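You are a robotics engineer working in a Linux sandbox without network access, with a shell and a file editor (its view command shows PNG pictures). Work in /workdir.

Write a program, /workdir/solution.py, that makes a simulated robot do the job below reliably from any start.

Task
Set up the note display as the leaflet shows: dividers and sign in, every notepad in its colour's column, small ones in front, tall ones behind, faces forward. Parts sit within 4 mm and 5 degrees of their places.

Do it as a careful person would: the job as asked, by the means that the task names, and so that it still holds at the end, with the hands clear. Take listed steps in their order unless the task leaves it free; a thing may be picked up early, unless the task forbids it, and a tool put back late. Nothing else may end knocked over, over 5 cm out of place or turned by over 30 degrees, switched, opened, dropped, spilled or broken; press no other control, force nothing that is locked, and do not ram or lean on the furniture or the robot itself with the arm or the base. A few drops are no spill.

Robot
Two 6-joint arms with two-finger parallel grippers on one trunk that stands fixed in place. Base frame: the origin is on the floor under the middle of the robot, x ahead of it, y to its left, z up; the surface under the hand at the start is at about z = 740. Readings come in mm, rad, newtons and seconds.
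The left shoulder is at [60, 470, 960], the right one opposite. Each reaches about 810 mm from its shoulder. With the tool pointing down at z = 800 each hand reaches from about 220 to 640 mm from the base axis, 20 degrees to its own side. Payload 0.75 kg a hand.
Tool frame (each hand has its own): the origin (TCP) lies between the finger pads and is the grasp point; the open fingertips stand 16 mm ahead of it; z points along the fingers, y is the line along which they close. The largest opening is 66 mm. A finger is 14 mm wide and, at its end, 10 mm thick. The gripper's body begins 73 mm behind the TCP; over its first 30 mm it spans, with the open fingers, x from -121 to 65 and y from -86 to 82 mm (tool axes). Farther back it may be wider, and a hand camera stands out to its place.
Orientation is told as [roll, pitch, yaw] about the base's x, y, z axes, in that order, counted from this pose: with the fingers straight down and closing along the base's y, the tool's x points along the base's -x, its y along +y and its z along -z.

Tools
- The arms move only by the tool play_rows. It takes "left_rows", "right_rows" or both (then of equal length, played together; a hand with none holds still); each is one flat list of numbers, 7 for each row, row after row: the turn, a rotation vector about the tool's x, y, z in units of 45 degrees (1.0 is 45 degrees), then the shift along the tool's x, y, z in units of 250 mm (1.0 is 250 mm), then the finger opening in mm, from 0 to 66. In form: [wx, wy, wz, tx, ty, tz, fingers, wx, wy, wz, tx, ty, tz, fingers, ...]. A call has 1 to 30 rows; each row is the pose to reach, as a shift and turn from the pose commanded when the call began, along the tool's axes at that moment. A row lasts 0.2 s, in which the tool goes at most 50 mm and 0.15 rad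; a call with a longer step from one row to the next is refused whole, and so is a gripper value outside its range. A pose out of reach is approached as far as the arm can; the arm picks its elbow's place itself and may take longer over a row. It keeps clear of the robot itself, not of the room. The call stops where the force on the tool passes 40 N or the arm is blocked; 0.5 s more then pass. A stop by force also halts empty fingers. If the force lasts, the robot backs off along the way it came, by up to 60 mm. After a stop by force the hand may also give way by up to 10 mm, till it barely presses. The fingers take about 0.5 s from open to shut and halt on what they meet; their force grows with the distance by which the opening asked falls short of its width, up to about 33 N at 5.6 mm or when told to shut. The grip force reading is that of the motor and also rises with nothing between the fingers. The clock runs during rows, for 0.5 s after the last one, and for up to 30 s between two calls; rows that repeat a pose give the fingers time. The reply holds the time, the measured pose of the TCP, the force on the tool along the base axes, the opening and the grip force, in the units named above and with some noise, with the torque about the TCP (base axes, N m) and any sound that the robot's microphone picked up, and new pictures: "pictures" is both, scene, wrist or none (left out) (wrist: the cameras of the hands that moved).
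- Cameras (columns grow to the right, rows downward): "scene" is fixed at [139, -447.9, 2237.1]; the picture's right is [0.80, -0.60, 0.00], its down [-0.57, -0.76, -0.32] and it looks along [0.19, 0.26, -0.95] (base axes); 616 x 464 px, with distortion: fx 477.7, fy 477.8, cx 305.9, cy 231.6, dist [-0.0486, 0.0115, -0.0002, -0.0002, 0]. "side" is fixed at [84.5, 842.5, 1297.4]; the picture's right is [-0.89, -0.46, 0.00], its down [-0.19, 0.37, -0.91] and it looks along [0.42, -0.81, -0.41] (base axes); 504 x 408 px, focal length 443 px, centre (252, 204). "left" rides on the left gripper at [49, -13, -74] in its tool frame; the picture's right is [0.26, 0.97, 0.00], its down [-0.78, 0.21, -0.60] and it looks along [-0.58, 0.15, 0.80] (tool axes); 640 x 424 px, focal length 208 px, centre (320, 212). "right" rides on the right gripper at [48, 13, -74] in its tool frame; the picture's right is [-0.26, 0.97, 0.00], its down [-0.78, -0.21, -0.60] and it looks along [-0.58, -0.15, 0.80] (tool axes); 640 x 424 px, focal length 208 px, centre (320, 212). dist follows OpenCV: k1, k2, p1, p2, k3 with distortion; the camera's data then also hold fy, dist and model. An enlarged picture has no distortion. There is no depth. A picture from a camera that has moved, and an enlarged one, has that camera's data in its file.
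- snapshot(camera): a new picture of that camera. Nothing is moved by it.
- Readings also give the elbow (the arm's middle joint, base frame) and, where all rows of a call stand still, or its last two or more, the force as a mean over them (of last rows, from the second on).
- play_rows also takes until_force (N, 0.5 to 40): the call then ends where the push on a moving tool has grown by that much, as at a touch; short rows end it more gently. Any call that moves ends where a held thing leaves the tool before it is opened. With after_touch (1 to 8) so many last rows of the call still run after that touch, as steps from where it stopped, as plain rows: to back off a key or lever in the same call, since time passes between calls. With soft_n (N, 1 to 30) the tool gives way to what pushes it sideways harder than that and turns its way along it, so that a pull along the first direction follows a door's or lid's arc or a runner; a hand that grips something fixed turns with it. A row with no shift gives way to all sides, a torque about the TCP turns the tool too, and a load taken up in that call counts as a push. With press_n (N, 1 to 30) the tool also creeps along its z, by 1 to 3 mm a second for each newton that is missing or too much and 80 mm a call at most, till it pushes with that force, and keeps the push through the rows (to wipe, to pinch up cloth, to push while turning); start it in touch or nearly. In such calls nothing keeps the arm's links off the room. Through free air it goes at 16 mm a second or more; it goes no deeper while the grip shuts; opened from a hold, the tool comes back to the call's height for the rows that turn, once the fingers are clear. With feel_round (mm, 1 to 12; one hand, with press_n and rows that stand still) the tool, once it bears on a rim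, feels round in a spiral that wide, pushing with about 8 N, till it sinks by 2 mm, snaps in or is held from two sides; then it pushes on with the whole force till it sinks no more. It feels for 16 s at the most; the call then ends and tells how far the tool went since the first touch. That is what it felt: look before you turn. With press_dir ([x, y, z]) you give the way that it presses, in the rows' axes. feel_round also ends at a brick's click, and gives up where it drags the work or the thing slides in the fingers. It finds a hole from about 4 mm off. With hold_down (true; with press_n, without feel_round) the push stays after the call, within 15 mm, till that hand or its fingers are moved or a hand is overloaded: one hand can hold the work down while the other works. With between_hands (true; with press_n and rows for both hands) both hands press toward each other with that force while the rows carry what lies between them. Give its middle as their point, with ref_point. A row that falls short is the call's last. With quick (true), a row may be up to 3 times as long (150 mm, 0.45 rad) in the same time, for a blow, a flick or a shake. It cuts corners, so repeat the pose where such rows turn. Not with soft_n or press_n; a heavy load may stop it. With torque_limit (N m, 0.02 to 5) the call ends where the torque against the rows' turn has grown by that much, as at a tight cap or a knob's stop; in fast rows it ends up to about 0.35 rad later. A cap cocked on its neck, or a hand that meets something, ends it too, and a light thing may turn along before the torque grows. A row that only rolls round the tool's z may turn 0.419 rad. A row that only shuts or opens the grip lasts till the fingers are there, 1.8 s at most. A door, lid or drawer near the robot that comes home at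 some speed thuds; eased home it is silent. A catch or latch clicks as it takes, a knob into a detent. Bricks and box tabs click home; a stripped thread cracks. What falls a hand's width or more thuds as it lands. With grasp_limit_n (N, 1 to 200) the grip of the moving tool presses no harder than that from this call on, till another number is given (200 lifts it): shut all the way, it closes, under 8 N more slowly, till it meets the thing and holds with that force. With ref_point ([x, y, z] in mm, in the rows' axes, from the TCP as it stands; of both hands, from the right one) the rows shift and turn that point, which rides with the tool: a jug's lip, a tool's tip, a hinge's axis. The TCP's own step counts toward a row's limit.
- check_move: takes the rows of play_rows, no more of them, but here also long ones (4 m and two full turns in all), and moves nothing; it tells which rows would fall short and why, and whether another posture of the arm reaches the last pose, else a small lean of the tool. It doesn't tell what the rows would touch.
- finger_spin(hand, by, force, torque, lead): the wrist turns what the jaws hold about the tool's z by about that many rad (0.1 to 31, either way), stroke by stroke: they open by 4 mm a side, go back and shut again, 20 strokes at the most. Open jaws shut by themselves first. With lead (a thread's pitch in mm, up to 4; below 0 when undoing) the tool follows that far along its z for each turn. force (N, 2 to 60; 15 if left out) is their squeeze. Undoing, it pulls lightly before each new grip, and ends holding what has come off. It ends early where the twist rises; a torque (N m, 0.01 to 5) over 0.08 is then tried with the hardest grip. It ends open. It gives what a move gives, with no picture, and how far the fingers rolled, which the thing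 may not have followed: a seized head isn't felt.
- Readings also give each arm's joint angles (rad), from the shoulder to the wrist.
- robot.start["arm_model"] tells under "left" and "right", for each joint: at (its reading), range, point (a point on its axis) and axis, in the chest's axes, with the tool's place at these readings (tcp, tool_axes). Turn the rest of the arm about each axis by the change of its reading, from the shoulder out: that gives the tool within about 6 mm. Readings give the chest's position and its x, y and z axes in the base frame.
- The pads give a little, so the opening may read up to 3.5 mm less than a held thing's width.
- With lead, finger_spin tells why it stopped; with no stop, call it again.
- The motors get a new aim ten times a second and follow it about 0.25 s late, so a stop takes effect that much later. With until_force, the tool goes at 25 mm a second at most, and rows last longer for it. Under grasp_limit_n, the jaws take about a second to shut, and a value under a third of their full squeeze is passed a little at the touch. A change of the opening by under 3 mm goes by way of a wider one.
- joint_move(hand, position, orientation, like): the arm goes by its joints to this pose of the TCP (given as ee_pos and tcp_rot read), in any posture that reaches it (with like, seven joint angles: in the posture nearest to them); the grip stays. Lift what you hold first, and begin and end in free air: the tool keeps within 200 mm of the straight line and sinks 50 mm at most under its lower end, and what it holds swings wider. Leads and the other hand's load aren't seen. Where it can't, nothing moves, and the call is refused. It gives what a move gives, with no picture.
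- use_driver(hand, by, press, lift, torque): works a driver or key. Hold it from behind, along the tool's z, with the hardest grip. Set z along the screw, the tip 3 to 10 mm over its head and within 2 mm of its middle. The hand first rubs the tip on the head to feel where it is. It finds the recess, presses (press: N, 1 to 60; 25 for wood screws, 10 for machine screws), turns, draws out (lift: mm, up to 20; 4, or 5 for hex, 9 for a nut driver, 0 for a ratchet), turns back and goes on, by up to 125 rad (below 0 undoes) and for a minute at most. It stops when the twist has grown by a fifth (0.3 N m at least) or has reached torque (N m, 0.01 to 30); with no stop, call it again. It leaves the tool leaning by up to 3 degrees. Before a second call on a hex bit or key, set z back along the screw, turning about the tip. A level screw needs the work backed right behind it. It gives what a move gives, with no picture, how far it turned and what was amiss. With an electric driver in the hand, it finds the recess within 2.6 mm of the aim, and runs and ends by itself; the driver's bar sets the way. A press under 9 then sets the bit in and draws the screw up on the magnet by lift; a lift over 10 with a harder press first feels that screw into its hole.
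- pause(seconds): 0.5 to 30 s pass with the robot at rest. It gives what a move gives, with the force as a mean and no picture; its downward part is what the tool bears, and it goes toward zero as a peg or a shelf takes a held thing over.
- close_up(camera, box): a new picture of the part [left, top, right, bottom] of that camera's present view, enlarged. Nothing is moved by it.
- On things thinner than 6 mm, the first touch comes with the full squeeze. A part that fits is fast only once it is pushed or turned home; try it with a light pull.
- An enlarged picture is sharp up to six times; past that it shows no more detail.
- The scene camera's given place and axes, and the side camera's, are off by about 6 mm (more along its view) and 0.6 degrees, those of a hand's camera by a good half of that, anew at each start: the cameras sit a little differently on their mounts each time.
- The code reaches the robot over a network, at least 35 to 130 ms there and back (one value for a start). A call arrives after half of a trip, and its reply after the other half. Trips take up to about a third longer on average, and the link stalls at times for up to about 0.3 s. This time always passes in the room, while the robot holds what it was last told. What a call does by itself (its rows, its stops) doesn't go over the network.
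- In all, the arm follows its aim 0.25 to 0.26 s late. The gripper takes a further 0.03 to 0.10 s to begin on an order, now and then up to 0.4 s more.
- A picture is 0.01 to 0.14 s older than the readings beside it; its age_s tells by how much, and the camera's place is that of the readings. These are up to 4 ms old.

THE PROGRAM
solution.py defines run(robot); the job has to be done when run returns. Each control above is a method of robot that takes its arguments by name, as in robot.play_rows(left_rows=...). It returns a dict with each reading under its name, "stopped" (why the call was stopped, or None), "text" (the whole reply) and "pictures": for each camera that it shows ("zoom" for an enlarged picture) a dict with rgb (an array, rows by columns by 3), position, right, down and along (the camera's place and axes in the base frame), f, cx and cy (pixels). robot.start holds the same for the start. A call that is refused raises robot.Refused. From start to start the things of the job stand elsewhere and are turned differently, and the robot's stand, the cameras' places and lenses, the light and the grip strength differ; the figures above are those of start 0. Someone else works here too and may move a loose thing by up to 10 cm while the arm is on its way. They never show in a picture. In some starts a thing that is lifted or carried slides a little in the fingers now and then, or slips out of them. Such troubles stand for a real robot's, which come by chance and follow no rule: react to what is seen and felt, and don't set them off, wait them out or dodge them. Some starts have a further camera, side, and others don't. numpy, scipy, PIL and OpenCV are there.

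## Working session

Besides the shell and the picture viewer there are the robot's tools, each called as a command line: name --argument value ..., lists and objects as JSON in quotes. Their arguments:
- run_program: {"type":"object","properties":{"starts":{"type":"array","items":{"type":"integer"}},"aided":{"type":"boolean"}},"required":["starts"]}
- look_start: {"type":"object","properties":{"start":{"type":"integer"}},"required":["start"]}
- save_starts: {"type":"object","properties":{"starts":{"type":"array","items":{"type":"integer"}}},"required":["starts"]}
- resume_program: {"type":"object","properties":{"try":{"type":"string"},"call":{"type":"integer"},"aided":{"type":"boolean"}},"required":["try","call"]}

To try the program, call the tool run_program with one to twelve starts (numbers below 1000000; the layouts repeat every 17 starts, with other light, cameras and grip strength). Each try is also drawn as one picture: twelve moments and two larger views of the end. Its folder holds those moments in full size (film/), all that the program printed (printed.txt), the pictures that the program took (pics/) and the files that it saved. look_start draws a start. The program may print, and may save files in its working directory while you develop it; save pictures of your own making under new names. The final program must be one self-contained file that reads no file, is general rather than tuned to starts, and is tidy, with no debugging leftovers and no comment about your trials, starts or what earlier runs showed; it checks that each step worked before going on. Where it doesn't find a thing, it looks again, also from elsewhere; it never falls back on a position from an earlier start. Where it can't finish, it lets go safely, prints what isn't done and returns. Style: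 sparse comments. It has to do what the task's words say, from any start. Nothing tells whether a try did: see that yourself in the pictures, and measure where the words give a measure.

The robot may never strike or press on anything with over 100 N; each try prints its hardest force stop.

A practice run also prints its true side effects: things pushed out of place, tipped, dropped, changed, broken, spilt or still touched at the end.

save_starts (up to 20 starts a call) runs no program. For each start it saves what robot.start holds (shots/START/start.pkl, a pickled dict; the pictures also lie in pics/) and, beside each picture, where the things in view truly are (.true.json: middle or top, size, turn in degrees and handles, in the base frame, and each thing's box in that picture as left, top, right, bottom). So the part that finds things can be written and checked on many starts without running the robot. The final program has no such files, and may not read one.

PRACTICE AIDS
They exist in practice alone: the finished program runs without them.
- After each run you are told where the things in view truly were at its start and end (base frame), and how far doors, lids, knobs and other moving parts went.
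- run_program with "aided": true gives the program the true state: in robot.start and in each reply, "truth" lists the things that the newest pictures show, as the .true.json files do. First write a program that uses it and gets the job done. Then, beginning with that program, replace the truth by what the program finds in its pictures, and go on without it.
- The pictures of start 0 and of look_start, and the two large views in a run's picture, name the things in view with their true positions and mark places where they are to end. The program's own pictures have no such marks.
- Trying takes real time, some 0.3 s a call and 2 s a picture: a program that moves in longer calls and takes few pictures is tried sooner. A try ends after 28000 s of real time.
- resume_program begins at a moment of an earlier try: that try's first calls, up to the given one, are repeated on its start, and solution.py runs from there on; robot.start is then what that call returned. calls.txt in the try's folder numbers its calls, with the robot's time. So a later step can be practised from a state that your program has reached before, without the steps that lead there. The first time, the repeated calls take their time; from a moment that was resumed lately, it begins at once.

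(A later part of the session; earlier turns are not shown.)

```bash
cd /workdir; cat src/f_world.py; cat src/y_dev.py
```

```text
# ---------------------------------------------------------------- the table and what stands on it

class Part(Node):
    def __init__(self, kind, rack, x):
        super().__init__(shift(x, 0, 6), rack, SHAPES[kind])
        self.kind, self.rack, self.home, self.goal = kind, rack, self.T, None
        self.middle = (self.shape.lo + self.shape.hi) / 2
        self.missing, self.doubtful, self.tries, self.trouble = False, False, 0, 'it is not in its place'

    def near(self, T, degrees, mm):
        """Whether the part's turn and its middle are so near to those of this pose."""
        M = inv(T) @ self.world()
        return norm(rotvec(M)) < degrees * DEG and norm(apply(M, self.middle) - self.middle) < mm

    def slots(self):
        return self.rack.T @ self.home, self.goal.world()

    def seated(self):
        return self.goal is not None and self.parent is self.goal and not self.doubtful and self.near(self.goal.world(), 3.5, 3.6)

    def lodge(self):
        """Ties the part, as it lies, to its rack, to its place or to neither."""
        home, goal = self.slots()
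        self.attach(self.rack if self.near(home, 3, 3) else self.goal if self.near(goal, 12, 20) else None)

    def __str__(self):
        return f'{self.colour} {self.kind} notepad' if self.kind in ROWS else self.kind


def corners(xs, ys, zs):
    return np.array(list(itertools.product(xs, ys, zs)), float)


def match_colours(samples):
    """The order of the four colours that suits these four samples best, whatever the colour of the light."""
    seen = np.log(np.array(samples, float) + 5) @ CHROMA
    meant = np.log([PAINT[c] for c in COLOURS]) @ CHROMA
    seen, meant = seen - seen.mean(0), meant - meant.mean(0)
    rated = sorted((-(seen * meant[list(p)]).sum() / (norm(seen) * norm(meant) + 1e-9), p) for p in itertools.permutations(range(4)))
    return [COLOURS[i] for i in rated[0][1]], -rated[0][0]


class World:
    def __init__(self, robot):
        self.robot = robot
        self.arms = self.left, self.right = Arm(robot, 'left'), Arm(robot, 'right')
        self.display = Node(np.eye(4), None, SHAPES['display'])
        self.racks, self.parts = [], []
        pads = [(kind, x) for kind, x in zip(np.repeat(['small', 'square', 'tall'], 2), range(-100, 101, 40))]
        for name, content in (('pad rack', pads), ('pad rack', pads), ('divider rack', [('divider', x) for x in (-30, 0, 30)]),
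                              ('sign rack', [('sign', 0)])):
            self.racks.append(Node(np.eye(4), None, SHAPES[name]))
            self.parts += [Part(str(kind), self.racks[-1], x) for kind, x in content]
        self.room = [Node(np.eye(4), self.display, shape) for shape in ROOM] + [Node(np.eye(4), None, STAND)]
        self.scene, self.first_clues = Node(np.eye(4)), []

    def other(self, arm):
        return self.left if arm is self.right else self.right

    def things(self):
        return [self.display] + self.racks + [part for part in self.parts if not part.missing]

    def group(self, root):
        return [node for node in self.things() if node.under(root)]

    def bodies(self):
        return self.things() + self.left.bodies + self.right.bodies

    def park_pose(self, arm):
        return shift(130, -200 * arm.side, 1100) @ turn(z=60 * arm.side) @ pose(DOWN)

    def scene_view(self):
        picture = self.robot.snapshot(camera='scene')['pictures']['scene']
        if not self.scene.T[:3, 3].any():
            self.scene.T = camera_pose(picture)
        return View(picture, self.scene)

    def find(self, wide, root, view, xs, ys, yaws):
        """Finds a thing in a view; failing that, in new pictures of the patches around."""
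        bodies = self.group(root)
        score, best = comb(view, root, bodies, xs, ys, yaws), root.T
        for dx, dy in ((0, 0), (0, 1), (0, -1), (-1, 0), (1, 0)):
            if score > .6:
                break
            at = np.add(xs, dx * 130), np.add(ys, dy * 130)
            again = close_view(self.robot, 'scene', wide, corners(at[0] + [-110, 110], at[1] + [-110, 110], (TABLE, TABLE + 120)))
            rating = comb(again, root, bodies, *at, yaws, count=8)
            if rating > score + .03:
                score, best, view = rating, root.T, again
        root.T = best
        if score < .42:
            raise Trouble('a rack or the display was not found')
        return view

    def survey(self):
        for arm in self.arms:
            arm.jump(self.park_pose(arm))
        wide = self.scene_view()

        def patch(xs, ys):
            return close_view(self.robot, 'scene', wide, corners(xs, ys, (TABLE, TABLE + 120)))

        views = [self.find(wide, self.display, patch((320, 660), (-400, 120)), (380, 600), (-260, 20), range(-9, 10, 3))]
        x, y = self.display.T[:2, 3]
        left, right = patch((x - 210, x + 150), (y + 170, y + 500)), patch((x - 210, x + 180), (y - 530, y - 170))
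        for rack, view, xs, ys, yaws in zip(self.racks, (left, right, right, left),
                                            ((-160, 60), (-160, 60), (-190, 150), (-160, 80)),
                                            ((220, 320), (-320, -220), (-490, -320), (320, 490)),
                                            (range(-12, 13, 3), range(-12, 13, 3), range(-142, -37, 4), range(45, 136, 3))):
            views.append(self.find(wide, rack, view, np.add(xs, x), np.add(ys, y), yaws))
        self.name_colours(views[1:3])
        for root in [self.display] + self.racks:
            eye, p = self.scene.T[:3, 3], root.T[:3, 3]
            root.T = shift(*(p + (p - eye) * (TABLE - p[2]) / (p[2] - eye[2]))) @ turn(z=rotvec(root.T)[2] / DEG)
        free = [(self.scene, spread(.7, (7, 7, 12)))] + [(root, spread((0, 0, 3), (20, 20, 0))) for root in [self.display] + self.racks]
        fit = Fit(list(dict.fromkeys(views)), self.things(), free).refine((5, 4, 3), 7.)
        self.first_clues = [Clues(view, self.bodies() + self.room) for view in self.table_views()]
        trace('survey', fit.score, [round(fit.share(self.group(r)), 2) for r in [self.display] + self.racks], self.display.T[:3, 3], fit.d[:6], [p.colour for p in self.parts[:12]])  # dev

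    def table_views(self):
        wide = self.scene_view()
        return [close_view(self.robot, 'scene', wide, apply(self.display.T, corners((-260, 170), (y - 210, y + 210), (0, 100))))
                for y in (-360, 0, 380)]

    def follow_rack(self, rack):
        """Finds a rack anew if it has been moved."""
        wide, T, bodies = self.scene_view(), rack.T, self.group(rack)
        view = close_view(self.robot, 'scene', wide, T[:3, 3] + corners((-220, 220), (-220, 220), (0, 120)))
        stayed = Fit([view], bodies, [(rack, spread((0, 0, 1), (3, 3, 0)))]).refine((4, 3)).score
        yaw = rotvec(T)[2] / DEG
        if stayed > .6 or comb(view, rack, bodies, *(T[:2, 3:4] + [-115, 115]), yaw + np.arange(-45, 46, 3)) < max(.5, stayed + .12):
            rack.T = T
        else:
            rack.T = shift(*rack.T[:2, 3], TABLE) @ turn(z=rotvec(rack.T)[2] / DEG)
            Fit([view], bodies, [(rack, spread((0, 0, 2), (6, 6, 0)))]).refine((5, 3))
        trace('rack', stayed, deg(inv(T) @ rack.T))  # dev

    def review(self, views, parts):
        """Refits the parts that may have been knocked. One that isn't seen in its place is left in doubt."""
        for part in parts:
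            T, bodies = part.T, self.things()
            if sum(len(Marks(view, bodies, 5., [part]).px) for view in views) < 40:
                continue
            stayed = Fit(views, bodies, [(part, spread(.6, .8))], [part]).refine((4, 3)).score
            part.T, knocked = T, 0.
            if stayed < .62:
                knocked = Fit(views, bodies, [(part, spread((2, 7, 2), 2, (0, 0, 12)))], [part]).search().score
                if knocked > max(.6, stayed + .2):
                    part.lodge()
                else:
                    part.T, part.doubtful = T, stayed < .35
            trace('  review', part, stayed, knocked, deg(inv(T) @ part.T) if part.parent else 'astray', part.doubtful)  # dev

    def locate(self, outline, clues, point, last):
        """Puts a missing part in the pose about this point that suits the clues best, and rates it."""
        part, found = outline.part, []
        starts = [T for T in part.slots() if norm(apply(T, part.middle) - point) < 90] + outline.poses(clues, self.things(), point)
        for part.T in starts:
            fit = Fit([clue.view for clue in clues], self.things() + [part], [(part, spread(3, 3, part.middle))], [part]).search()
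            found.append((fit.score + outline.cover(clues) + .2 * any(part.near(T, 3, 3) for T in part.slots()), len(found), part.T))
        rating, i, part.T = max(found)
        if part.kind == 'sign' and part.T[:3, 2] @ last[:3, 2] + part.T[:3, 1] @ last[:3, 1] < 0:
            part.T = part.T @ shift(*part.middle) @ turn(x=180) @ shift(*-part.middle)
        trace('  locate', part, [round(f[0], 2) for f in found], deg(part.T), [overlay('locate', c.view, self.things() + [part], [part]) for c in clues])  # dev
        return rating

    def assign(self, columns):
        """Gives each part its place and lists them in the leaflet's order."""
        order = []
        dividers = sorted((p for p in self.parts if p.kind == 'divider'), key=lambda p: -p.world()[1, 3])
        for part, y in zip(dividers, (PITCH, 0, -PITCH)):
            part.goal = Node(shift(-.6, y, 10.2) @ turn(z=-90), self.display)
            order.append(part)
        for kind, (x, z) in ROWS.items():
            for k, colour in enumerate(columns):
                part = next(p for p in self.parts if (p.kind, p.colour) == (kind, colour))
                part.goal = Node(shift(x, (1.5 - k) * PITCH - .3 * np.sign(1.5 - k) * (k in (0, 3)), z), self.display)
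                order.append(part)
        self.parts[-1].goal = Node(shift(77.3, 0, 154.8), self.display)
        return order + self.parts[-1:]

    def name_colours(self, views):
        for kind in ROWS:
            pads, samples = [p for p in self.parts if p.kind == kind], []
            for pad in pads:
                view, top = views[self.racks.index(pad.rack)], BLOCKS[kind]
                spots = np.vstack([corners((-3, -1), range(-32, 33, 4), [top]), corners([-4.7], range(-32, 33, 8), range(25, int(top), 5))])
                px = view.pixel(apply(pad.world(), spots))
                depth, body, solid, normal = cast(self.scene.T[:3, 3], view.rays(px), self.group(pad.rack))
                rgb = view.colours(px[(body == self.group(pad.rack).index(pad)) & (solid == 0)] if (solid == 0).sum() > 9 else px)
                samples.append(np.median(rgb[np.argsort(-rgb.max(1))[:max(8, len(rgb) // 2)]], 0))
            colours, rating = match_colours(samples)
            trace('colours', kind, colours, rating)  # dev
            for pad, colour in zip(pads, colours):
                pad.colour = colour

    def calibrate(self, arm):
        """Finds from the fingers in its pictures how the hand's camera sits on its mount."""
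        doubt = spread(.6, 4.)
        for opening in (66, 24):
            if arm.grip != opening:
                arm.squeeze(opening)
            view = arm.view()
            fit = Fit([view], arm.bodies, [(arm.camera, doubt)]).search()
            fit.views = [view, arm.view(apply(arm.tool.T, corners((-15, 15), (-opening / 2 - 18, opening / 2 + 18), (-20, 22))))]
            doubt = fit.refine((3, 3)).spread_of(arm.camera) * 1.5
            trace('mount', arm.hand, fit.score, deg(arm.camera.T), overlay('mount', fit.views[1], arm.bodies))  # dev
        for opening in (0, 8, 0, 8, 0):
            arm.squeeze(opening)
            arm.empty_force += arm.force / 3 * (opening == 0)
            trace('empty', arm.force, arm.opening)  # dev

    def align(self, arm, fixed, close):
        """Takes a hand's pictures and fits its pose to the things that stand still, if need be within a wider spread."""
        views, T, doubt, found = [arm.view()], arm.tool.T, arm.doubt(), []
        for L in (doubt, widened(doubt, spread(1.5, 5)), widened(doubt, spread(3, 10))):
            arm.tool.T = T
            fit = Fit(views[:1], self.bodies(), [(arm.tool, L)], fixed)
            fit.search() if found or norm(L[:3]) > 2 * DEG else fit.refine((7, 4), 7.)
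            if close is not None:
                fit.views = views = views[:1] + (views[1:] or [arm.view(close())])
                fit.refine((5, 3), 7.)
            found.append((fit.score - .04 * len(found), len(found), fit))
            if fit.score > .66:
                break
        if len(found) > 1: trace('  wider', arm.hand, [round(f[2].score, 2) for f in found])  # dev
        arm.tool.T = T
        return max(found)[2]

    def look(self, arms, part=None, doubt=None, close=None, starts=()):
        """Fits the hands' true poses, the racks and, within its spread of doubt about these starts, one part to new pictures."""
        before, state = [arm.tool.T for arm in arms], state_of(self)  # dev
        fixed = [node for node in self.things() if node is not part and not any(node is arm.held for arm in self.arms)]
        hands, bodies = [self.align(arm, fixed, close) for arm in arms], self.bodies()
        views, loose = [view for fit in hands for view in fit.views], [(part, doubt)] if part else []
        frames = [fit.free[0] for fit in hands] + [(rack, spread((0, 0, .3), (.8, .8, 0))) for rack in self.racks]
        d = np.concatenate([fit.d for fit in hands] + [np.zeros(3 * len(self.racks))])
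        scenery = Fit(views, bodies, frames, fixed)
        scenery.set(d)
        if part:
            own = best_fit(views, bodies, part, doubt, list(starts) or [part.T])
            d, part.T = np.r_[d, own.d], own.rest[0]
        scenery.set(scenery.d * 0)
        fit = Fit(views, bodies, frames + loose, self.things())
        fit.set(d)
        fit.refine((3,))
        fit.good = all(fit.share(fixed, arm.camera) > .48 for arm in arms)
        for arm, T in zip(arms, before):  # dev
            trace('  look', arm.hand, fit.share(fixed, arm.camera), deg(inv(T) @ arm.tool.T), [(round(fit.share([n], arm.camera), 2), deg(inv(fit.rest[-1]) @ n.T).round(1).tolist(), truth_error(n)) for n, L in loose], overlay(arm.hand, hands[arms.index(arm)].views[-1], self.bodies(), self.things()))  # dev
        remember(self, views, state, fit.free)  # dev
        if fit.good:
            for arm in arms:
                arm.learn(fit.spread_of(arm.tool))
        else:
            fit.set(fit.d * 0)
        return fit

    def still_view(self, arm, points):
        """A close view of these points whose camera has been fitted to it, as a list that is empty if that failed."""
        fit = self.look([arm], close=lambda: points)
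        return [fit.views[1].freeze(self.arms)] if fit.good else []

    def read_labels(self, arm):
        """The colours of the columns, from the labels on the display's front."""
        D = self.display.T
        view = arm.view(apply(D, corners([-76], (-180, 180), (0, 32))))
        samples = []
        for k in range(4):
            px = view.pixel(apply(D, corners([-76.3], np.arange(-34, 35, 2) + (1.5 - k) * PITCH, range(8, 27, 2))))
            rgb = view.colours(px)
            samples.append(np.median(rgb[np.argsort(-rgb.max(1))[:len(rgb) * 2 // 3]], 0))
        trace('labels', *match_colours(samples), overlay('labels', view, self.bodies(), self.things()))  # dev
        return match_colours(samples)


import time, pickle, os
np.set_printoptions(suppress=True, linewidth=200)
T00 = time.process_time()
LOGF = open('trace.txt', 'w') if os.path.basename(os.getcwd()) != 'workdir' else None
def trace(*a):
    a = [str(x).replace("np.float64", "") if isinstance(x, list) else x for x in a]
    print(file=LOGF, flush=True, *[np.round(x, 1).tolist() if isinstance(x, np.ndarray) else round(float(x), 2) if isinstance(x, (float, np.floating)) else x for x in a])
def deg(T):
    return untwist(T) * np.repeat([1 / DEG, 1], 3)
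SHOT = [0]
def overlay(tag, view, bodies, only=None, sc=1.5):
    im = (255 * (np.clip(view.image[:, :, ::-1], 0, 255) / 255) ** .7).astype(np.uint8); im = cv2.resize(im, None, fx=sc, fy=sc, interpolation=cv2.INTER_CUBIC)
    m = Marks(view, bodies, 5, only)
    if len(m.px):
        o, w = m.edges(3); ok = ((np.abs(o) < 1.2) & (w > .1)).any(1)
        for p, k in zip(m.px, ok): cv2.circle(im, tuple(int(v) for v in np.round(((p + .5) * sc - .5) * 16)), 14, (0, 255, 0) if k else (0, 0, 255), -1, cv2.LINE_AA, 4)
    SHOT[0] += 1; os.makedirs('ov', exist_ok=True); cv2.putText(im, '%d %s' % (SHOT[0], tag), (5, 18), 0, .6, (0, 255, 255), 1, cv2.LINE_AA)
    cv2.imwrite('ov/%03d.jpg' % SHOT[0], im)
    return SHOT[0]
MOVES = []
TRUTH = {}
class Spy:
    def __init__(self, robot): self._r = robot; TRUTH['n'] = 0
    def __getattr__(self, name):
        f = getattr(self._r, name)
        if name in ('start', 'Refused'): return f
        def call(**k):
            r = f(**k); TRUTH['n'] += 1
            if name in ('snapshot', 'close_up'): TRUTH['pics'] = TRUTH.get('pics', 0) + 1
            if r.get('truth'):
                t = r['truth']; t = t['things'] if isinstance(t, dict) else t
                if name == 'snapshot' and k.get('camera') == 'scene' or 'pictures' in r and r['pictures']: TRUTH.setdefault('log', []).append(t)
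            return r
        return call
def truth_error(node):
    if 'log' not in TRUTH or not hasattr(node, 'kind'): return ''
    c = apply(node.world(), [{'tall': .1, 'square': 0, 'small': 0}.get(node.kind, 0), 0, {'tall': 66.2, 'square': 50.3, 'small': 37.7, 'divider': 59, 'sign': 42.3}[node.kind]])
    D = node.goal.parent.T
    c = c - D[:3, 3] + [round((D[0, 3] - 25) / 50) * 50 + 25, round((D[1, 3] + 90) / 50) * 50 - 90, 740]
    for t in TRUTH['log'][:-5:-1]:
        d = [c - x['centre'] for x in t if node.kind in x['name']]
        if d and min(map(norm, d)) < 25: return 'T' + str(min(d, key=norm).round(1).tolist())
    return 'T?'
def dump():
    pickle.dump(MOVES, open('moves.pkl', 'wb')); pickle.dump(STATES, open('states.pkl', 'wb'))
STATES = []
def all_nodes(w):
    return [w.scene, w.display] + w.racks + w.parts + [p.goal for p in w.parts] + [n for a in w.arms for n in a.bodies + [a.camera]]
def state_of(w):
    N = all_nodes(w)
    return [None if n is None else (n.T.copy(), None if n.parent is None else N.index(n.parent), n.colour) for n in N]
def remember(w, views, before, free=()):
    N = all_nodes(w)
    STATES.append(dict(shot=SHOT[0], call=TRUTH.get('n'), views=[(v.n, N.index(v.camera)) for v in views], before=before, after=state_of(w),
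                       free=[(N.index(n), L) for n, L in free], truth=TRUTH.get('log', [])[-len(views):], held=[a.held and N.index(a.held) for a in w.arms]))
def describe(g):
    z = g.T[:3, 2]
    return '|%s tilt %d lean %d roll %d th %.1f at %s' % (g.arm.hand[0], round(np.arctan2(z[1], -z[2]) / DEG), round(np.arcsin(z[0]) / DEG), np.sign(g.T[0, 1]), g.thick, apply(g.T, (0, 0, 16)).round().astype(int).tolist())
```

```bash
cd /workdir; cat src/g_plan.py
```

```text
# ---------------------------------------------------------------- choosing the grasps

class Grasp:
    """The tool's pose in a part's frame, and the part's thickness there."""

    def __init__(self, arm, T, thick, cost=0.):
        self.arm, self.T, self.thick, self.cost = arm, T, thick, cost
        self.opening, self.parting = thick + (14 if thick < 2 else 11), thick + 8
        self.entry = self.exit = self.ending = None


def pinch(arm, tip, tilt, roll, thick, cost, lean=0.):
    """A grasp across the part's thickness; above 0 its tilt points the fingers along the part's y."""
    T = shift(*tip) @ turn(y=lean) @ turn(x=tilt) @ turn(z=roll) @ pose(DOWN) @ shift(z=-16)
    return Grasp(arm, T, thick, cost)


def header_pinch(arm, part, y, tilt, roll, cost, depth=18):
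    (x0, z0), (x1, top) = HEADERS[part.kind]
    slope = (x1 - x0) / (top - z0)
    z = max(BLOCKS[part.kind] + 6 + 4 * abs(np.sin(tilt * DEG)), top - 8 - depth * np.cos(tilt * DEG))
    return pinch(arm, (x0 + slope * (z - z0), y, z), tilt, roll, .5, cost, slope / DEG)


def usual_grasps(arm, part):
    """Grasps from above and from the arm's own side."""
    side, found = arm.side, []
    if part.kind == 'divider':
        for tilt, (y, z) in itertools.product(range(15, 56, 5), ((8, 77), (-12, 63), (-30, 52))):
            found.append(pinch(arm, (0, y, z), tilt, 90, 4.8, (8 - y) / 80))
    elif part.kind == 'sign':
        for tilt, y in itertools.product(range(10, 61, 10), (0, 25, 50)):
            found.append(pinch(arm, (0, -side * y, 60), side * tilt, side * 90, 4., 0))
    else:
        for tilt, y in itertools.product(range(0, 61, 10), (-10, 0, 10, 20)):
            found += [header_pinch(arm, part, -side * y, side * tilt, side * roll, .5 * (roll < 0))
                      for roll in ((90, -90) if tilt <= 20 else (90,))]
        for tilt, y in itertools.product(range(20, 61, 10), (8, 16, 22)):
            found.append(pinch(arm, (0, -side * y, BLOCKS[part.kind] - 17), side * tilt, side * 90, 9.3, .1))
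    for grasp in found:
        grasp.cost += .5 * (np.arccos(-grasp.T[2, 2]) / (60 * DEG)) ** 2 + .4 * (grasp.T[1, 3] / (.7 * part.shape.hi[1])) ** 2
    return found


def odd_grasps(arm, part):
    """Grasps from all round."""
    plate, found = part.shape.solids[0], []
    middle, rims = plate.points.mean(0), plate.planes[np.abs(plate.planes[:, 0]) < .5]
    for tilt in range(0, 360, 20):
        across, way = turn(x=tilt)[:3, 1], -turn(x=tilt)[:3, 2]
        for offset in np.abs((plate.points - middle) @ across).max() * np.array([-.55, 0, .55]):
            start, slope = middle + offset * across, rims[:, :3] @ way
            tip = start + way * (22 - ((rims[:, :3] @ start + rims[:, 3])[slope < -1e-6] / slope[slope < -1e-6]).min())
            if (rims[:, :3] @ tip + rims[:, 3]).max() < -8:
                cost = .8 + (norm(tip - middle) / 60) ** 2
                found += [pinch(arm, tip, tilt, roll, 2 * plate.points[:, 0].max() + .1, cost) for roll in (90, -90)]
    if part.kind in ROWS:
        found += [header_pinch(arm, part, y, tilt, roll, 1.2 + (18 - depth) / 15, depth)
                  for (y, depth), tilt, roll in itertools.product(((-20, 18), (0, 18), (20, 18), (-12, 3), (12, 3)), range(-60, 61, 20), (90, -90))]
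    return found


def tight(room, wanted=9.):
    return np.inf if room < -2.5 else 6 * (max(0, wanted - room) / wanted) ** 2 + 8 * (room < 0)


class Planner:
    def __init__(self, world):
        self.world = world

    def obstacles(self, part):
        return [node for node in self.world.things() if node is not part] + self.world.room

    def cost(self, grasp, part, W, lift, opening):
        """How awkward it is to hold the part so at this pose and straight above it."""
        arm, T = grasp.arm, W @ grasp.T
        stretch = max(arm.joints.stretch(raised(T, h)) for h in (0, lift))
        if stretch > 605:
            return np.inf
        hand = arm.ghost(T, opening)
        room = min(clearance(hand, self.obstacles(part), 10), clearance(hand[:1], [Node(W, None, part.shape)], 10) + 6)
        return tight(room) + .5 * (max(0, stretch - 555) / 20) ** 2

    def strain(self, grasp, W, lift):
        """How near the arm comes to a straight elbow or wrist, at this pose of the part and straight above it."""
        postures = [grasp.arm.best_posture(raised(W @ grasp.T, h)) for h in (0, lift)]
        if any(q is None for q in postures) or postures[0][4] * postures[1][4] < 0 and abs(postures[0][3]) < 1.2:
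            return np.inf
        return max(8 * max(0, 1 - abs(q[4]) / .35) ** 2 + 12 * max(0, 1 - (q[2] - .2) / .8) ** 2 for q in postures)

    def picking(self, grasp, part):
        """The cost of taking the part so where it is. Sets the ways in and out."""
        W, arm = part.world(), grasp.arm
        cost = self.cost(grasp, part, W, 50, grasp.opening)
        if np.isfinite(cost):
            cost += self.strain(grasp, W, 50)
        grasp.entry, grasp.exit = UP, 45 * UP
        if part.parent is part.rack or not np.isfinite(cost):
            return cost
        T, obstacles, back = W @ grasp.T, self.obstacles(part), -(W @ grasp.T)[:3, 2]
        ways = [way / norm(way) for way in (UP, back, UP + back, W[:3, 2], W[:3, 0] + UP, UP - W[:3, 0]) if way[2] > .1]
        rooms = [min(clearance(arm.ghost(shift(*way * d) @ T, grasp.opening), obstacles, 10) for d in (15, 32, 55))
                 if abs(way @ T[:3, 1]) < .1 and way @ back > .4 else -9 for way in ways]
        grasp.entry, cost = ways[np.argmax(rooms)], cost + tight(max(rooms)) / 2
        options = []
        for way in ways:
            rooms = []
            while len(rooms) < 11 and (len(rooms) < 4 or rooms[-1] < 9):
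                M = shift(*way * 11 * (len(rooms) + 1))
                rooms.append(clearance(arm.ghost(M @ T, grasp.thick) + [Node(M @ W, None, part.shape)], obstacles, 10))
            far = arm.joints.stretch(M @ T) > 605
            options.append((max(0, -min(rooms)) + .3 * max(0, 5 - rooms[-1]) + 1 - way[2] + 5 * far, len(options), M[:3, 3]))
        grasp.exit = min(options)[2]
        return cost + min(options)[0]

    def putting(self, grasp, part):
        """The least cost of letting go at the part's place. Sets the part's pose for it, in the place's frame."""
        options, lift = [], MOUTHS[part.kind][0] + 10
        most = {'tall': 2, 'square': 3.5, 'small': 4.5}.get(part.kind, 0)
        for height, lean, cost in ((1.5, 0, 0), (4, 0, .4), (2.5, .55, .6), (7, 0, 1.2), (4, 1, 1.6), (7, .55, 1.8), (7, 1, 2.4)):
            if not options or min(options)[0] > cost:
                E = shift(z=height) @ turn(y=-lean * most)
                options.append((cost + self.cost(grasp, part, part.goal.world() @ E, lift, grasp.parting), len(options), E))
        cost, i, grasp.ending = min(options)
        return cost + self.strain(grasp, part.goal.world() @ grasp.ending, lift) if np.isfinite(cost) else cost

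    def meeting(self, part, give, take):
        """The cost of passing the part on between these grasps, and its pose for that."""
        a, b = give.arm.ghost(give.T, give.opening + 6), take.arm.ghost(take.T, take.opening + 6)
        cost = tight(clearance(a, b, 24) - 6, 18.)
        if not np.isfinite(cost):
            return cost, None
        left, right = (g.T[:3, 2] for g in sorted((give, take), key=lambda g: g.arm.side))
        level, options = inv(aimed(-left - right, right - left, (0, 0, 0))), []
        if norm(rotvec(level)) < 21 * DEG:
            level = np.eye(4)
        for x, y, z, roll, pitch in itertools.product((-135, -100), (-60, -20, 20), (245, 285), (0, -20, 20), (0, -30, 30)):
            W = (shift(self.world.display.T[0, 3] + x, y, TABLE + z) @ turn(x=roll) @ turn(y=pitch) @ level
                 @ shift(*-(give.T + take.T)[:3, 3] / 2))
            stretch = max(g.arm.joints.stretch(W @ g.T) for g in (give, take))
            extra = (max(0, stretch - 520) / 30) ** 2 + .3 * (z > 245) + .1 * (x < -100) + .7 * bool(roll) + .7 * bool(pitch)
            options.append((extra, len(options), W))
        best = np.inf, None
        for extra, i, W in sorted(options)[:40:1 if level[2, 2] > .999 else 2]:
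            if cost + extra >= best[0]:
                break
            extra += sum(max(self.strain(g, W @ g.T @ shift(z=z) @ inv(g.T), 0) for z in (0, -55)) for g in (give, take))
            bodies = [Node(W, None, part.shape)] + [n for g in (give, take) for n in g.arm.ghost(W @ g.T, g.opening)]
            if cost + extra < best[0] and clearance(bodies, self.obstacles(part)) > 20:
                best = cost + extra, W
        return best

    def chain(self, part, grasps, held):
        """The cheapest run of grasps from picking to putting. The costs are only worked out where they may matter."""
        own = np.array([g.cost for g in grasps])
        first, last, known = np.where(np.arange(len(own)) > 0, np.inf, 0) if held else own.copy(), 0 * own, {}
        ways, tips, sides = (np.array(v) for v in zip(*((g.T[:3, 2], apply(g.T, (0, 0, 8)), g.arm.side) for g in grasps)))
        angle = np.arccos(np.clip(ways @ ways.T, -1, 1)) / DEG
        links = np.where((sides[:, None] != sides) & (np.abs(angle - 105) < 56) & (norm(tips[:, None] - tips, axis=2) > 20),
                         3 + own + (np.maximum(0, np.abs(angle - 100) - 25) / 25) ** 2, np.inf)
        last[[apply(g.T, (0, 0, -60))[2] < .75 * part.shape.hi[2] for g in grasps]] = np.inf
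        for _ in range(3000):
            to_go = [last]
            for _ in range(3):
                to_go.append((links + to_go[-1]).min(1))
            passes, i = divmod((first + to_go).argmin(), len(own))
            total, run = first[i] + to_go[passes][i], [i]
            if total > 40:
                break
            for k in reversed(range(passes)):
                run.append((links[run[-1]] + to_go[k]).argmin())
            if not held and ('pick', i) not in known:
                first[i] += known.setdefault(('pick', i), self.picking(grasps[i], part))
            elif ('put', run[-1]) not in known:
                last[run[-1]] += known.setdefault(('put', run[-1]), self.putting(grasps[run[-1]], part))
            else:
                new = next(((a, b) for a, b in zip(run, run[1:]) if ('pass', a, b) not in known), None)
                if new is None:
                    return total, [grasps[k] for k in run], [known['pass', a, b][1] for a, b in zip(run, run[1:])]
                links[new] += known.setdefault(('pass', *new), self.meeting(part, *(grasps[k] for k in new)))[0]
        return np.inf, None, None

    def plan(self, part):
        """The grasps to take the part through, from the present one if it is held, and its poses for passing it on."""
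        held = [Grasp(arm, inv(part.T), arm.opening + .3) for arm in self.world.arms if arm.held is part]
        grasps, best = held + [g for arm in self.world.arms for g in usual_grasps(arm, part)], (np.inf,)
        if part.parent is not None:
            best = self.chain(part, grasps, held)
        if best[0] > 13:
            best = min(best, self.chain(part, grasps + [g for arm in self.world.arms for g in odd_grasps(arm, part)], held),
                       key=lambda b: b[0])
        if not np.isfinite(best[0]):
            raise Trouble(f'no grasp found for the {part}')
        trace('PLAN', part, best[0], *[describe(g) for g in best[1]], deg(best[1][-1].ending)[[1, 5]], *[W[:3, 3] for W in best[2]])  # dev
        return best[1:]

    def post(self, arm, target, normal, busy):
        """A pose from which this hand's camera sees a face at the target well, clear of the busy bodies."""
        options, obstacles = [], self.obstacles(None) + busy
        for heading, dip, distance in itertools.product(range(5, 66, 15), range(25, 56, 10), (240, 290, 340, 400)):
            frame = turn(z=heading * arm.side) @ turn(y=dip)
            T = shift(*target) @ frame @ shift(-distance) @ turn(y=14 - 90) @ pose(DOWN) @ shift(-48, 0, 74)
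            cost = 4 * (1 - abs(frame[:3, 0] @ normal)) ** 2 + distance / 300 + (max(0, arm.joints.stretch(T) - 540) / 30) ** 2
            options.append((cost + norm(gap(arm.tool.T, T) * WEIGHTS) / 2000, len(options), T))
        best = np.inf, None
        for cost, i, T in sorted(options):
            if cost >= best[0]:
                break
            q = arm.best_posture(T)
            if q is not None:
                cost += tight(clearance(arm.ghost_at(q), obstacles, 60) - 20, 40.) + 3 * max(0, 1 - q[4] / .35)
                best = min(best, (cost, T), key=lambda o: o[0])
        trace('  post', arm.hand, best[0], target, best[1][:3, 3] if best[1] is not None else None)  # dev
        if best[1] is None:
            raise Trouble('no place found to watch from')
        return best[1]

    def route(self, arm, T):
        """Postures that take the hand, with what it holds, through free air to this pose."""
        goal = arm.best_posture(T)
        if goal is None:
            goal = arm.posture(T)
        obstacles = self.obstacles(arm.held) + self.world.other(arm).bodies
        ends = [(q, clearance(arm.ghost_at(q), obstacles)) for q in (arm.q, goal)]

        def spare(q):
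            wanted = min(22, *(room - 2 + 50 * np.abs(q - end).max() for end, room in ends))
            return clearance(arm.ghost_at(q), obstacles) - wanted

        def weakest(stops, bound):
            """The least room to spare on the way through these postures, with the leg and the posture that have it."""
            worst = np.inf, 0, stops[0]
            for leg, (a, b) in enumerate(zip(stops, stops[1:])):
                steps = np.linspace(a, b, int(np.abs(b - a).max() / .035) + 3)
                for q in steps[np.argsort(np.arange(len(steps)) % 4, kind='stable')]:
                    worst = min(worst, (spare(q), leg, q), key=lambda w: w[0])
                    if worst[0] <= bound:
                        return worst
            return worst

        def lifted(q, height):
            T = raised(arm.true_pose(q), height)
            out = apply(T, arm.joints.wrist) - arm.joints.shoulder
            return arm.posture(shift(*(-out[:2] * max(0, norm(out) - 585) / norm(out[:2]) * 1.1)) @ T, q)

        def choose(options, best):
            for stops in options:
                if best[0] < 0:
                    best = max(best, (*weakest(stops, best[0]), stops), key=lambda b: b[0])
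            return best

        best = choose(([arm.q] + [lifted(q, h) for q, h in ((arm.q, up), (goal, down)) if h] + [goal]
                       for up, down in ((0, 0), (0, 40), (40, 40), (90, 40), (40, 90), (100, 100), (150, 100), (100, 150))), (-np.inf,))
        first = best[0]  # dev
        for repair in range(8):
            least, leg, q, stops = best
            if least >= 0:
                break
            ways = [UP, UP + [-1, 0, 0], [-1, 0, 0], UP + [0, 1, 0], UP + [0, -1, 0], [0, 1, 0], [0, -1, 0], UP + [1, 0, 0]]
            vias = (arm.joints.displaced(q, np.multiply(way, far)) for far in (15, 35, 70, 120, 180) for way in ways)
            legs = choose(([stops[leg], via, stops[leg + 1]] for via in vias if spare(via) >= 0), (least + .5, 0, q, None))[3]
            if legs is None:
                break
            best = choose([stops[:leg] + legs + stops[leg + 2:]], (-np.inf,))
        trace('  route', arm.hand, first, repair, best[0], len(best[3]), np.array([e[1] for e in ends]))  # dev
        if best[0] < -4 and clearance(arm.ghost_at(best[2]), obstacles) < 8:
            raise Trouble('no free way found')
        return arm.swing(*best[3][1:])
```

```bash
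cd /workdir; cat src/h_job.py
```

```text
# ---------------------------------------------------------------- the job

TRIES = 8


def around(part, low=None, high=None, margin=14):
    lo, hi = part.shape.lo, part.shape.hi
    zs = lo[2] - margin if low is None else low, hi[2] + margin / 2 if high is None else high
    return lambda: apply(part.world(), corners((-margin, margin), (lo[1] - margin, hi[1] + margin), zs))


def rims(part, grasp):
    """For each rim that the part meets on its way down: its height, the part's offset there, the y of the point that
    meets it, and that point's tolerances in mm and degrees. The sign goes in with one corner first."""
    first, last = MOUTHS[part.kind]
    if part.kind in ROWS:
        return [(first, shift(-3.5), 0, (2, 1, 3), .8), (last, shift(.3), 0, (.7, 1.2, 2.5), .7)]
    if part.kind == 'divider':
        return [(rim, shift(y=x), y, within, (.7, .7, .3)) for rim, x, y, within in (
            (first, -3, 50, (1.5, .3, 2.5)), (58.8, -3, 10, (1.5, .5, 3)), (38.9, -3, -30, (1.5, .5, 3)), (last, 0, -60, (.6, .5, 3)))]
    k = np.sign(grasp.T[1, 3] - .1 * grasp.arm.side)
    y = k * part.shape.hi[1]
    near, far = (shift(y=corner + by * k) @ turn(x=-3 * k) @ shift(y=-corner) for corner, by in ((y, -1.5), (-y, .4)))
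    return [(first, near, y, (.35, 1.2, 2.5), (.7, .9, .5)), (first, far, -y, (.5, .7, 2.5), (.7, .9, .5))]


class Job:
    def __init__(self, robot):
        self.world = World(robot)
        self.planner = Planner(self.world)

    def travel(self, arm, T):
        arm.retreat = None
        if not arm.follow(self.planner.route(arm, T)):
            raise Trouble('the arm was stopped on its way')
        trace('  arrived', arm.hand, deg(inv(T) @ arm.tool.T), arm.q)  # dev

    def rest(self, arm):
        T = shift(270, -270 * arm.side, 1060) @ turn(x=25 * arm.side) @ turn(z=70 * arm.side) @ pose(DOWN)
        if norm(gap(arm.tool.T, T)[3:]) > 30:
            self.travel(arm, T)

    def park(self):
        for arm in self.world.arms:
            arm.grip = 66.
            self.travel(arm, self.world.park_pose(arm))

    def make_way(self, arm, *poses):
        """Sends the other hand away if it is near these poses."""
        other = self.world.other(arm)
        if other.held is None and min(norm(gap(other.tool.T, T)[3:]) for T in poses) < 380:
            self.rest(other)

    def watch(self, arm, target, normal, busy):
        arm.grip = 66.
        self.travel(arm, self.planner.post(arm, target, normal, busy))
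        if not any(self.world.look([arm]).good for _ in range(2)):
            raise Trouble('the display is not in sight')

    def look_at_held(self, arms, low=None, high=None, moved=False):
        """Finds how the part lies in the first hand. That hand sees it edge on, so only a second one tells it all."""
        part = arms[0].held
        before, close = part.T, around(part, low, high)
        grip = apply(inv(before), (0, 0, 6))
        if len(arms) == 1:
            if self.world.look(arms, part, spread((.3, .7, .7), (.4, .3, 1), grip), close).share([part]) < .6:
                part.T = before
            return
        usual = spread((2, 1.2, 1), (.5, 2, 2), grip) if moved else spread((1, .7, .7), (.4, 1, 1), grip)
        swung = [before @ shift(*grip) @ turn(x=angle) @ shift(*-grip) for angle in range(-96, 97, 12)]
        for doubt, region, starts, enough in ((usual, close, [before], .66), (spread((5, 1.5, 1.5), (.7, 7, 8), grip), close, [before], .66),
                                              (spread((5, 2, 2), (1, 7, 8), grip), around(part, margin=45), swung, .5)):
            part.T = before
            fit = self.world.look(arms, part, doubt, region, starts)
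            if fit.good and fit.share([part], arms[1].camera) > enough:
                return
        part.T = before
        raise Lost(f'the {part} is not seen in the hand')

    def check_grasp(self, grasp, part):
        change = untwist(part.T @ grasp.T)
        trace('INHAND', grasp.arm.force, deg(inv(grasp.T) @ inv(part.T)))  # dev
        if norm(change[:3]) > 5 * DEG or norm(change[3:]) > 6:
            raise Trouble(f'the {part} has slid in the fingers')

    def close_in(self, arms, part, grasp, back, doubt):
        """Brings the open fingers from a little way off to their place on the part, and shuts them."""
        arm = grasp.arm

        def goal(distance=0):
            return shift(*back * distance) @ part.world() @ grasp.T

        arm.grip = grasp.opening
        self.travel(arm, goal(55))
        arm.retreat = arm.tool.T
        for _ in range(3):
            before = inv(arm.tool.T) @ goal()
            fit = self.world.look(arms, part, doubt, around(part))
            if not fit.good or fit.share([part], arm.camera) < .42:
                raise Trouble(f'the {part} is not where it was')
            change = gap(before, inv(arm.tool.T) @ goal())
            arm.line(goal(36))
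            if norm(change[3:]) < 3 and norm(change[:3]) < 2 * DEG:
                break
        across = np.abs(goal()[:3, 1]) ** 2
        arm.settle(goal(36), (0, 0, 16), 3 - 1.5 * across, 1.5, 2)
        arm.line(goal(2), step=12)
        arm.settle(goal(), (0, 0, 10), 1.4 - .6 * across, .8, 4)
        if not arm.shut_on(grasp.thick):
            trace('MISSED', part, arm.opening, arm.force, deg(inv(goal()) @ arm.tool.T))  # dev
            raise Trouble(f'the fingers did not shut on the {part} as they should')
        trace('CLOSED', part, arm.opening, arm.force, deg(inv(goal()) @ arm.tool.T))  # dev
        off = untwist(inv(grasp.T) @ inv(part.world()) @ arm.tool.T) * [0, 1, 0, 1, 0, 1]
        part.parent, part.T, arm.held = arm.tool, inv(grasp.T @ twist(off)), part

    def pick(self, part, grasp):
        """Takes the part and draws it straight out of its slot, or away from what it leans on."""
        arm, racked = grasp.arm, part.parent is part.rack
        self.make_way(arm, part.world() @ grasp.T, arm.tool.T)
        doubt = spread((.3, 1.5, .7), (1, .7, .3)) if racked else spread(1, 1, part.shape.hi[2] / 2 * UP)
        self.close_in([arm], part, grasp, grasp.entry, doubt)
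        arm.retreat = shift(*grasp.exit) @ arm.tool.T
        within = (.7, 1.2, 5) if part.kind in ROWS else (1.2, .7, 5)
        for height in (11, 24, 45) if racked else ():
            def goal():
                return raised(part.rack.T @ part.home, height) @ inv(part.T)

            arm.line(goal(), step=4)
            if height == 11:
                self.look_at_held([arm])
            if height < 45:
                arm.settle(goal(), part.T[:3, 3], within, 1., 3, touching=height < 20)
        if not racked:
            arm.line(arm.retreat, step=5, touching=True)
        self.look_at_held([arm])

    def pass_on(self, part, give, take, spot):
        giver, taker = give.arm, take.arm
        self.make_way(giver, spot @ give.T)
        self.travel(giver, spot @ inv(part.T))
        self.watch(taker, apply(spot, (0, 0, part.shape.hi[2] / 2)), spot[:3, 0], giver.ghost_at(giver.q))
        self.look_at_held([giver, taker], moved=True)
        self.check_grasp(give, part)
        self.close_in([taker, giver], part, take, -(part.world() @ take.T)[:3, 2], spread((.3, .7, .7), (.5, .4, .7), give.T[:3, 3]))
        giver.held, giver.retreat, taker.retreat = None, giver.tool.T @ shift(z=-75), None
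        giver.squeeze(give.opening + 6)
        giver.withdraw(15)

    def put(self, part, grasp):
        """Lowers the part past one rim after the other, looking before each, and lets it go."""
        arm, E, (first, last) = grasp.arm, grasp.ending, MOUTHS[part.kind]
        arms, G = [arm, self.world.other(arm)], part.goal.world()
        stages = rims(part, grasp)

        def goal(height, offset=np.eye(4)):
            return G @ shift(z=height - E[2, 3]) @ offset @ E @ inv(part.T)

        def height(y=0):
            return apply(inv(G) @ part.world(), (0, y, 0))[2]

        def descend(to, offset, y, within, degrees):
            arm.nudge(goal(to, offset), apply(part.T, (0, y, 0)), within, degrees, touching=True)
            trace('  DOWN', to, height(y), deg(inv(G) @ part.world()))  # dev
            return height(y) < to + 3.5

        self.make_way(arm, goal(0), arm.tool.T)
        self.travel(arm, shift(-2) @ goal(first + 24, stages[0][1]))
        arm.retreat = arm.tool.T
        self.watch(arms[1], raised(G, first)[:3, 3], G[:3, 0], arm.ghost_at(arm.q) + arm.ghost_at(arm.posture(goal(0))))
        self.look_at_held(arms, -40, moved=True)
        self.check_grasp(grasp, part)
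        for k, (rim, offset, y, within, degrees) in enumerate(stages):
            for attempt in range(6):
                if height(y) > rim + 9:
                    arm.line(shift(-2.8 * (part.kind in ROWS and k > 0)) @ goal(rim + 5, offset), step=8, touching=k > 0)
                arm.settle(goal(rim + 4, offset), apply(part.T, (0, y, 0)), within, degrees, 2, touching=k > 0)
                self.look_at_held(arms, -25, 45)
                arm.settle(goal(rim + 4, offset), apply(part.T, (0, y, 0)), within, degrees, 4, touching=k > 0)
                if descend(rim - 7, offset, y, within, degrees):
                    break
                self.look_at_held(arms, -25, 45, moved=True)
                trace('BLOCKED', part.kind, k, rim, height(y), deg(inv(G) @ part.world()))  # dev
                if height(y) > rim - 3:
                    descend(rim - 7, offset, y, within, degrees)
                    if height(y) < rim - 3:
                        self.look_at_held(arms, -25, 45, moved=True)
                        trace('SLID IN', height(y))  # dev
                if height(y) < rim - 3:
                    break
                arm.line(goal(rim + 5, offset), step=8, touching=True)
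            else:
                raise Trouble(f'the {part} does not go in')
        for attempt in range(3):
            descend(E[2, 3], np.eye(4), 0, (1, 1, 2), .7)
            self.look_at_held(arms, 0, moved=attempt > 0)
            if height() < min(E[2, 3] + 5, last - 3):
                break
        else:
            raise Trouble(f'the {part} does not go in')
        trace('RELEASE', deg(inv(G) @ part.world()))  # dev
        arm.held, arm.retreat = None, raised(arm.tool.T, 45)
        part.parent, part.T = part.goal, np.eye(4)
        arm.squeeze(grasp.parting)
        arm.withdraw(12)
        fit = self.world.look(arms, part, spread((1, 3, 1), (1.5, 1.5, 3)), around(part, 0))
        trace('PLACED', part, fit.share([part]), deg(part.T))  # dev
        if fit.share([part]) < .55 or not part.seated():
            raise Trouble(f'the {part} does not stand right')

    def carry(self, part):
        grasps, spots = self.planner.plan(part)
        if grasps[0].arm.held is None:
            self.pick(part, grasps[0])
        for give, take, spot in zip(grasps, grasps[1:], spots):
            self.pass_on(part, give, take, spot)
        self.put(part, grasps[-1])

    def show(self, arm):
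        """Holds a part up for the other hand to see, and tells whether it is still there."""
        part, other = arm.held, self.world.other(arm)
        tilt = (55, 25, 40)[part.tries % 3] * arm.side
        T = shift(self.world.display.T[0, 3] - 110, -30 * arm.side, 1060) @ turn(x=tilt) @ turn(z=90 * arm.side) @ pose(DOWN)
        self.make_way(arm, T, arm.tool.T)
        self.travel(arm, T)
        self.watch(other, apply(part.world(), part.middle), part.world()[:3, 0], arm.ghost_at(arm.q))
        try:
            self.look_at_held([arm, other], moved=True)
        except Lost:
            if arm.opening > 2 or arm.force > 1.15 * arm.empty_force:
                raise
            arm.held = None
        return arm.held is part

    def survey_place(self, point, stuffs):
        """Clues from up to four sides of a place, by the hands' cameras."""
        world, clues = self.world, []
        for arm in sorted(world.arms, key=lambda a: -norm(a.joints.shoulder - point)):
            self.make_way(arm, shift(*point), arm.tool.T)
            for normal in ((1, 0, -.6), (0, arm.side, -.6)):
                try:
                    self.watch(arm, point, normal / norm(normal), world.other(arm).bodies)
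                except Trouble:
                    continue
                clues += [Clues(view, world.bodies() + world.room, stuffs)
                          for view in world.still_view(arm, point + corners((-90, 90), (-90, 90), (-30, 90)))]
        return clues

    def seek(self, part, last):
        """Finds a part that isn't where it should be: in the patches of its colours on the table, or in one of its slots."""
        world, outline = self.world, Outline(part)
        part.missing |= any(part.parent is arm.tool for arm in world.arms)
        self.park()
        if part.parent is part.rack:
            world.follow_rack(part.rack)
        part.missing, part.parent, part.T = True, None, last
        overview = [Clues(view, world.bodies() + world.room, outline.stuffs, before)
                    for view, before in zip(world.table_views(), world.first_clues)]
        places = [spot for clue in overview for spot in clue.spots()] + [
            (2000 if norm(gap(T, last)[3:]) < 120 else 300, apply(T, part.middle)) for T in part.slots()] + [(400, np.r_[last[:2, 3], TABLE])]
        tried, best = [], (.85, None, [])
        trace('SEEK', part, last[:3, 3], [(round(a), p.round().tolist()) for a, p in sorted(places, key=lambda place: -place[0])[:6]])  # dev
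        for area, point in sorted(places, key=lambda place: -place[0]):
            if len(tried) < 5 and best[0] < 1.1 and all(norm(point - other) > 60 for other in tried):
                tried.append(point)
                clues = self.survey_place(point, outline.stuffs)
                world.review([clue.view for clue in clues], [p for p in world.parts if not p.missing and p.near(shift(*point), 360, 200)])
                clues += [clue for clue in overview if clue.view.inside(clue.view.pixel(point), 30)]
                if clues:
                    best = max(best, (world.locate(outline, clues, point, last), part.T), key=lambda b: b[0])
        if best[1] is None:
            raise Trouble(f'the {part} was not found')
        part.missing, part.T = False, best[1]
        part.lodge()
        trace('FOUND', part, best[0], 'rack' if part.parent is part.rack else 'goal' if part.parent is part.goal else 'astray', deg(part.world()), truth_error(part))  # dev

    def recover(self, part):
        """Frees the hands, and finds out where the part is."""
        for arm in sorted(self.world.arms, key=lambda a: a.held is part):
            arm.withdraw()
        last = part.world()
        if not any(arm.held is part and self.show(arm) for arm in self.world.arms):
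            self.seek(part, last)
        part.doubtful = False

    def lay_down(self, arm):
        """Sets what the hand holds on a free patch of the table."""
        part, options = arm.held, []
        for x, y, tilt in itertools.product((-165, -130), range(-160, 161, 40), (0, 25, 50, -25)):
            T = shift(*self.world.display.T[:2, 3] + (x, y), 0) @ turn(x=tilt * arm.side) @ turn(z=90 * arm.side) @ pose(DOWN)
            T = raised(T, TABLE + 2 - apply(T @ part.T, part.shape.probes)[:, 2].min())
            room = min(clearance(arm.ghost(T, 20), self.planner.obstacles(part)),
                       clearance([Node(T @ part.T, None, part.shape)], self.world.things()[:1] + self.world.racks))
            options.append((room - 100 * (arm.best_posture(T) is None), len(options), T))
        T = max(options)[2]
        self.make_way(arm, T, arm.tool.T)
        self.travel(arm, raised(T, 50))
        arm.line(T, step=8, touching=True)
        part.attach(None)
        arm.held, arm.retreat = None, raised(T, 60)
        arm.withdraw()

    def do(self, part):
        """Works on one part till it is seated or has had all its tries."""
        while part.tries < TRIES and not part.seated():
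            part.tries += 1
            try:
                if part.doubtful:
                    self.recover(part)
                if not part.seated():
                    self.carry(part)
            except Trouble as trouble:
                part.doubtful, part.trouble = True, trouble
                trace('TROUBLE', trouble, [(a.force, a.opening) for a in self.world.arms], part.world()[:3, 3], 'call', TRUTH['n'])  # dev
        self.free_hands()
        trace('clock', self.world.robot.pause(seconds=.5)['clock'], 'cpu', time.process_time(), 'call', TRUTH['n'])  # dev

    def free_hands(self):
        for arm in sorted(self.world.arms, key=lambda a: a.held is not None):
            arm.least_force = -np.inf
            arm.withdraw()
            if arm.held:
                self.lay_down(arm)

    def view_display(self, arm, point):
        D = self.world.display.T
        self.make_way(arm, D)
        self.watch(arm, apply(D, point), D[:3, 0], self.world.other(arm).bodies)

    def check(self):
        """Looks the display over with both hands."""
        world, views = self.world, []
        for arm in world.arms:
            self.view_display(arm, (0, -70 * arm.side, 190))
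            views += world.still_view(arm, apply(world.display.T, corners((-60, 80), (20 * arm.side, -180 * arm.side), (30, 240))))
        trace('CHECK', [overlay('check', v, world.things(), world.things()) for v in views])  # dev
        world.review(views, [part for part in world.parts if part.seated()])

    def run(self):
        world, readings = self.world, []
        world.survey()
        for arm in world.arms:
            world.calibrate(arm)
        for arm in world.arms:
            self.view_display(arm, (-76, -40 * arm.side, 17))
            readings.append(world.read_labels(arm))
            self.rest(arm)
        order = world.assign(max(readings, key=lambda r: r[1])[0])

        def due():
            return next((part for part in order if part.tries < TRIES and not part.seated()), None)

        try:
            while due():
                self.do(due())
                if not due():
                    self.check()
        finally:
            for arm in world.arms:
                self.rest(arm)


def run(robot):
    robot = Spy(robot)  # dev
    job = Job(robot)
    try:
        job.run()
    except (Trouble, robot.Refused) as trouble:
        print('Stopped:', trouble)
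        trace('STOPPED', trouble)  # dev
    for part in job.world.parts:
        if not part.seated():
            print(f'Not done: the {part} ({part.trouble})')
    dump()  # dev
```

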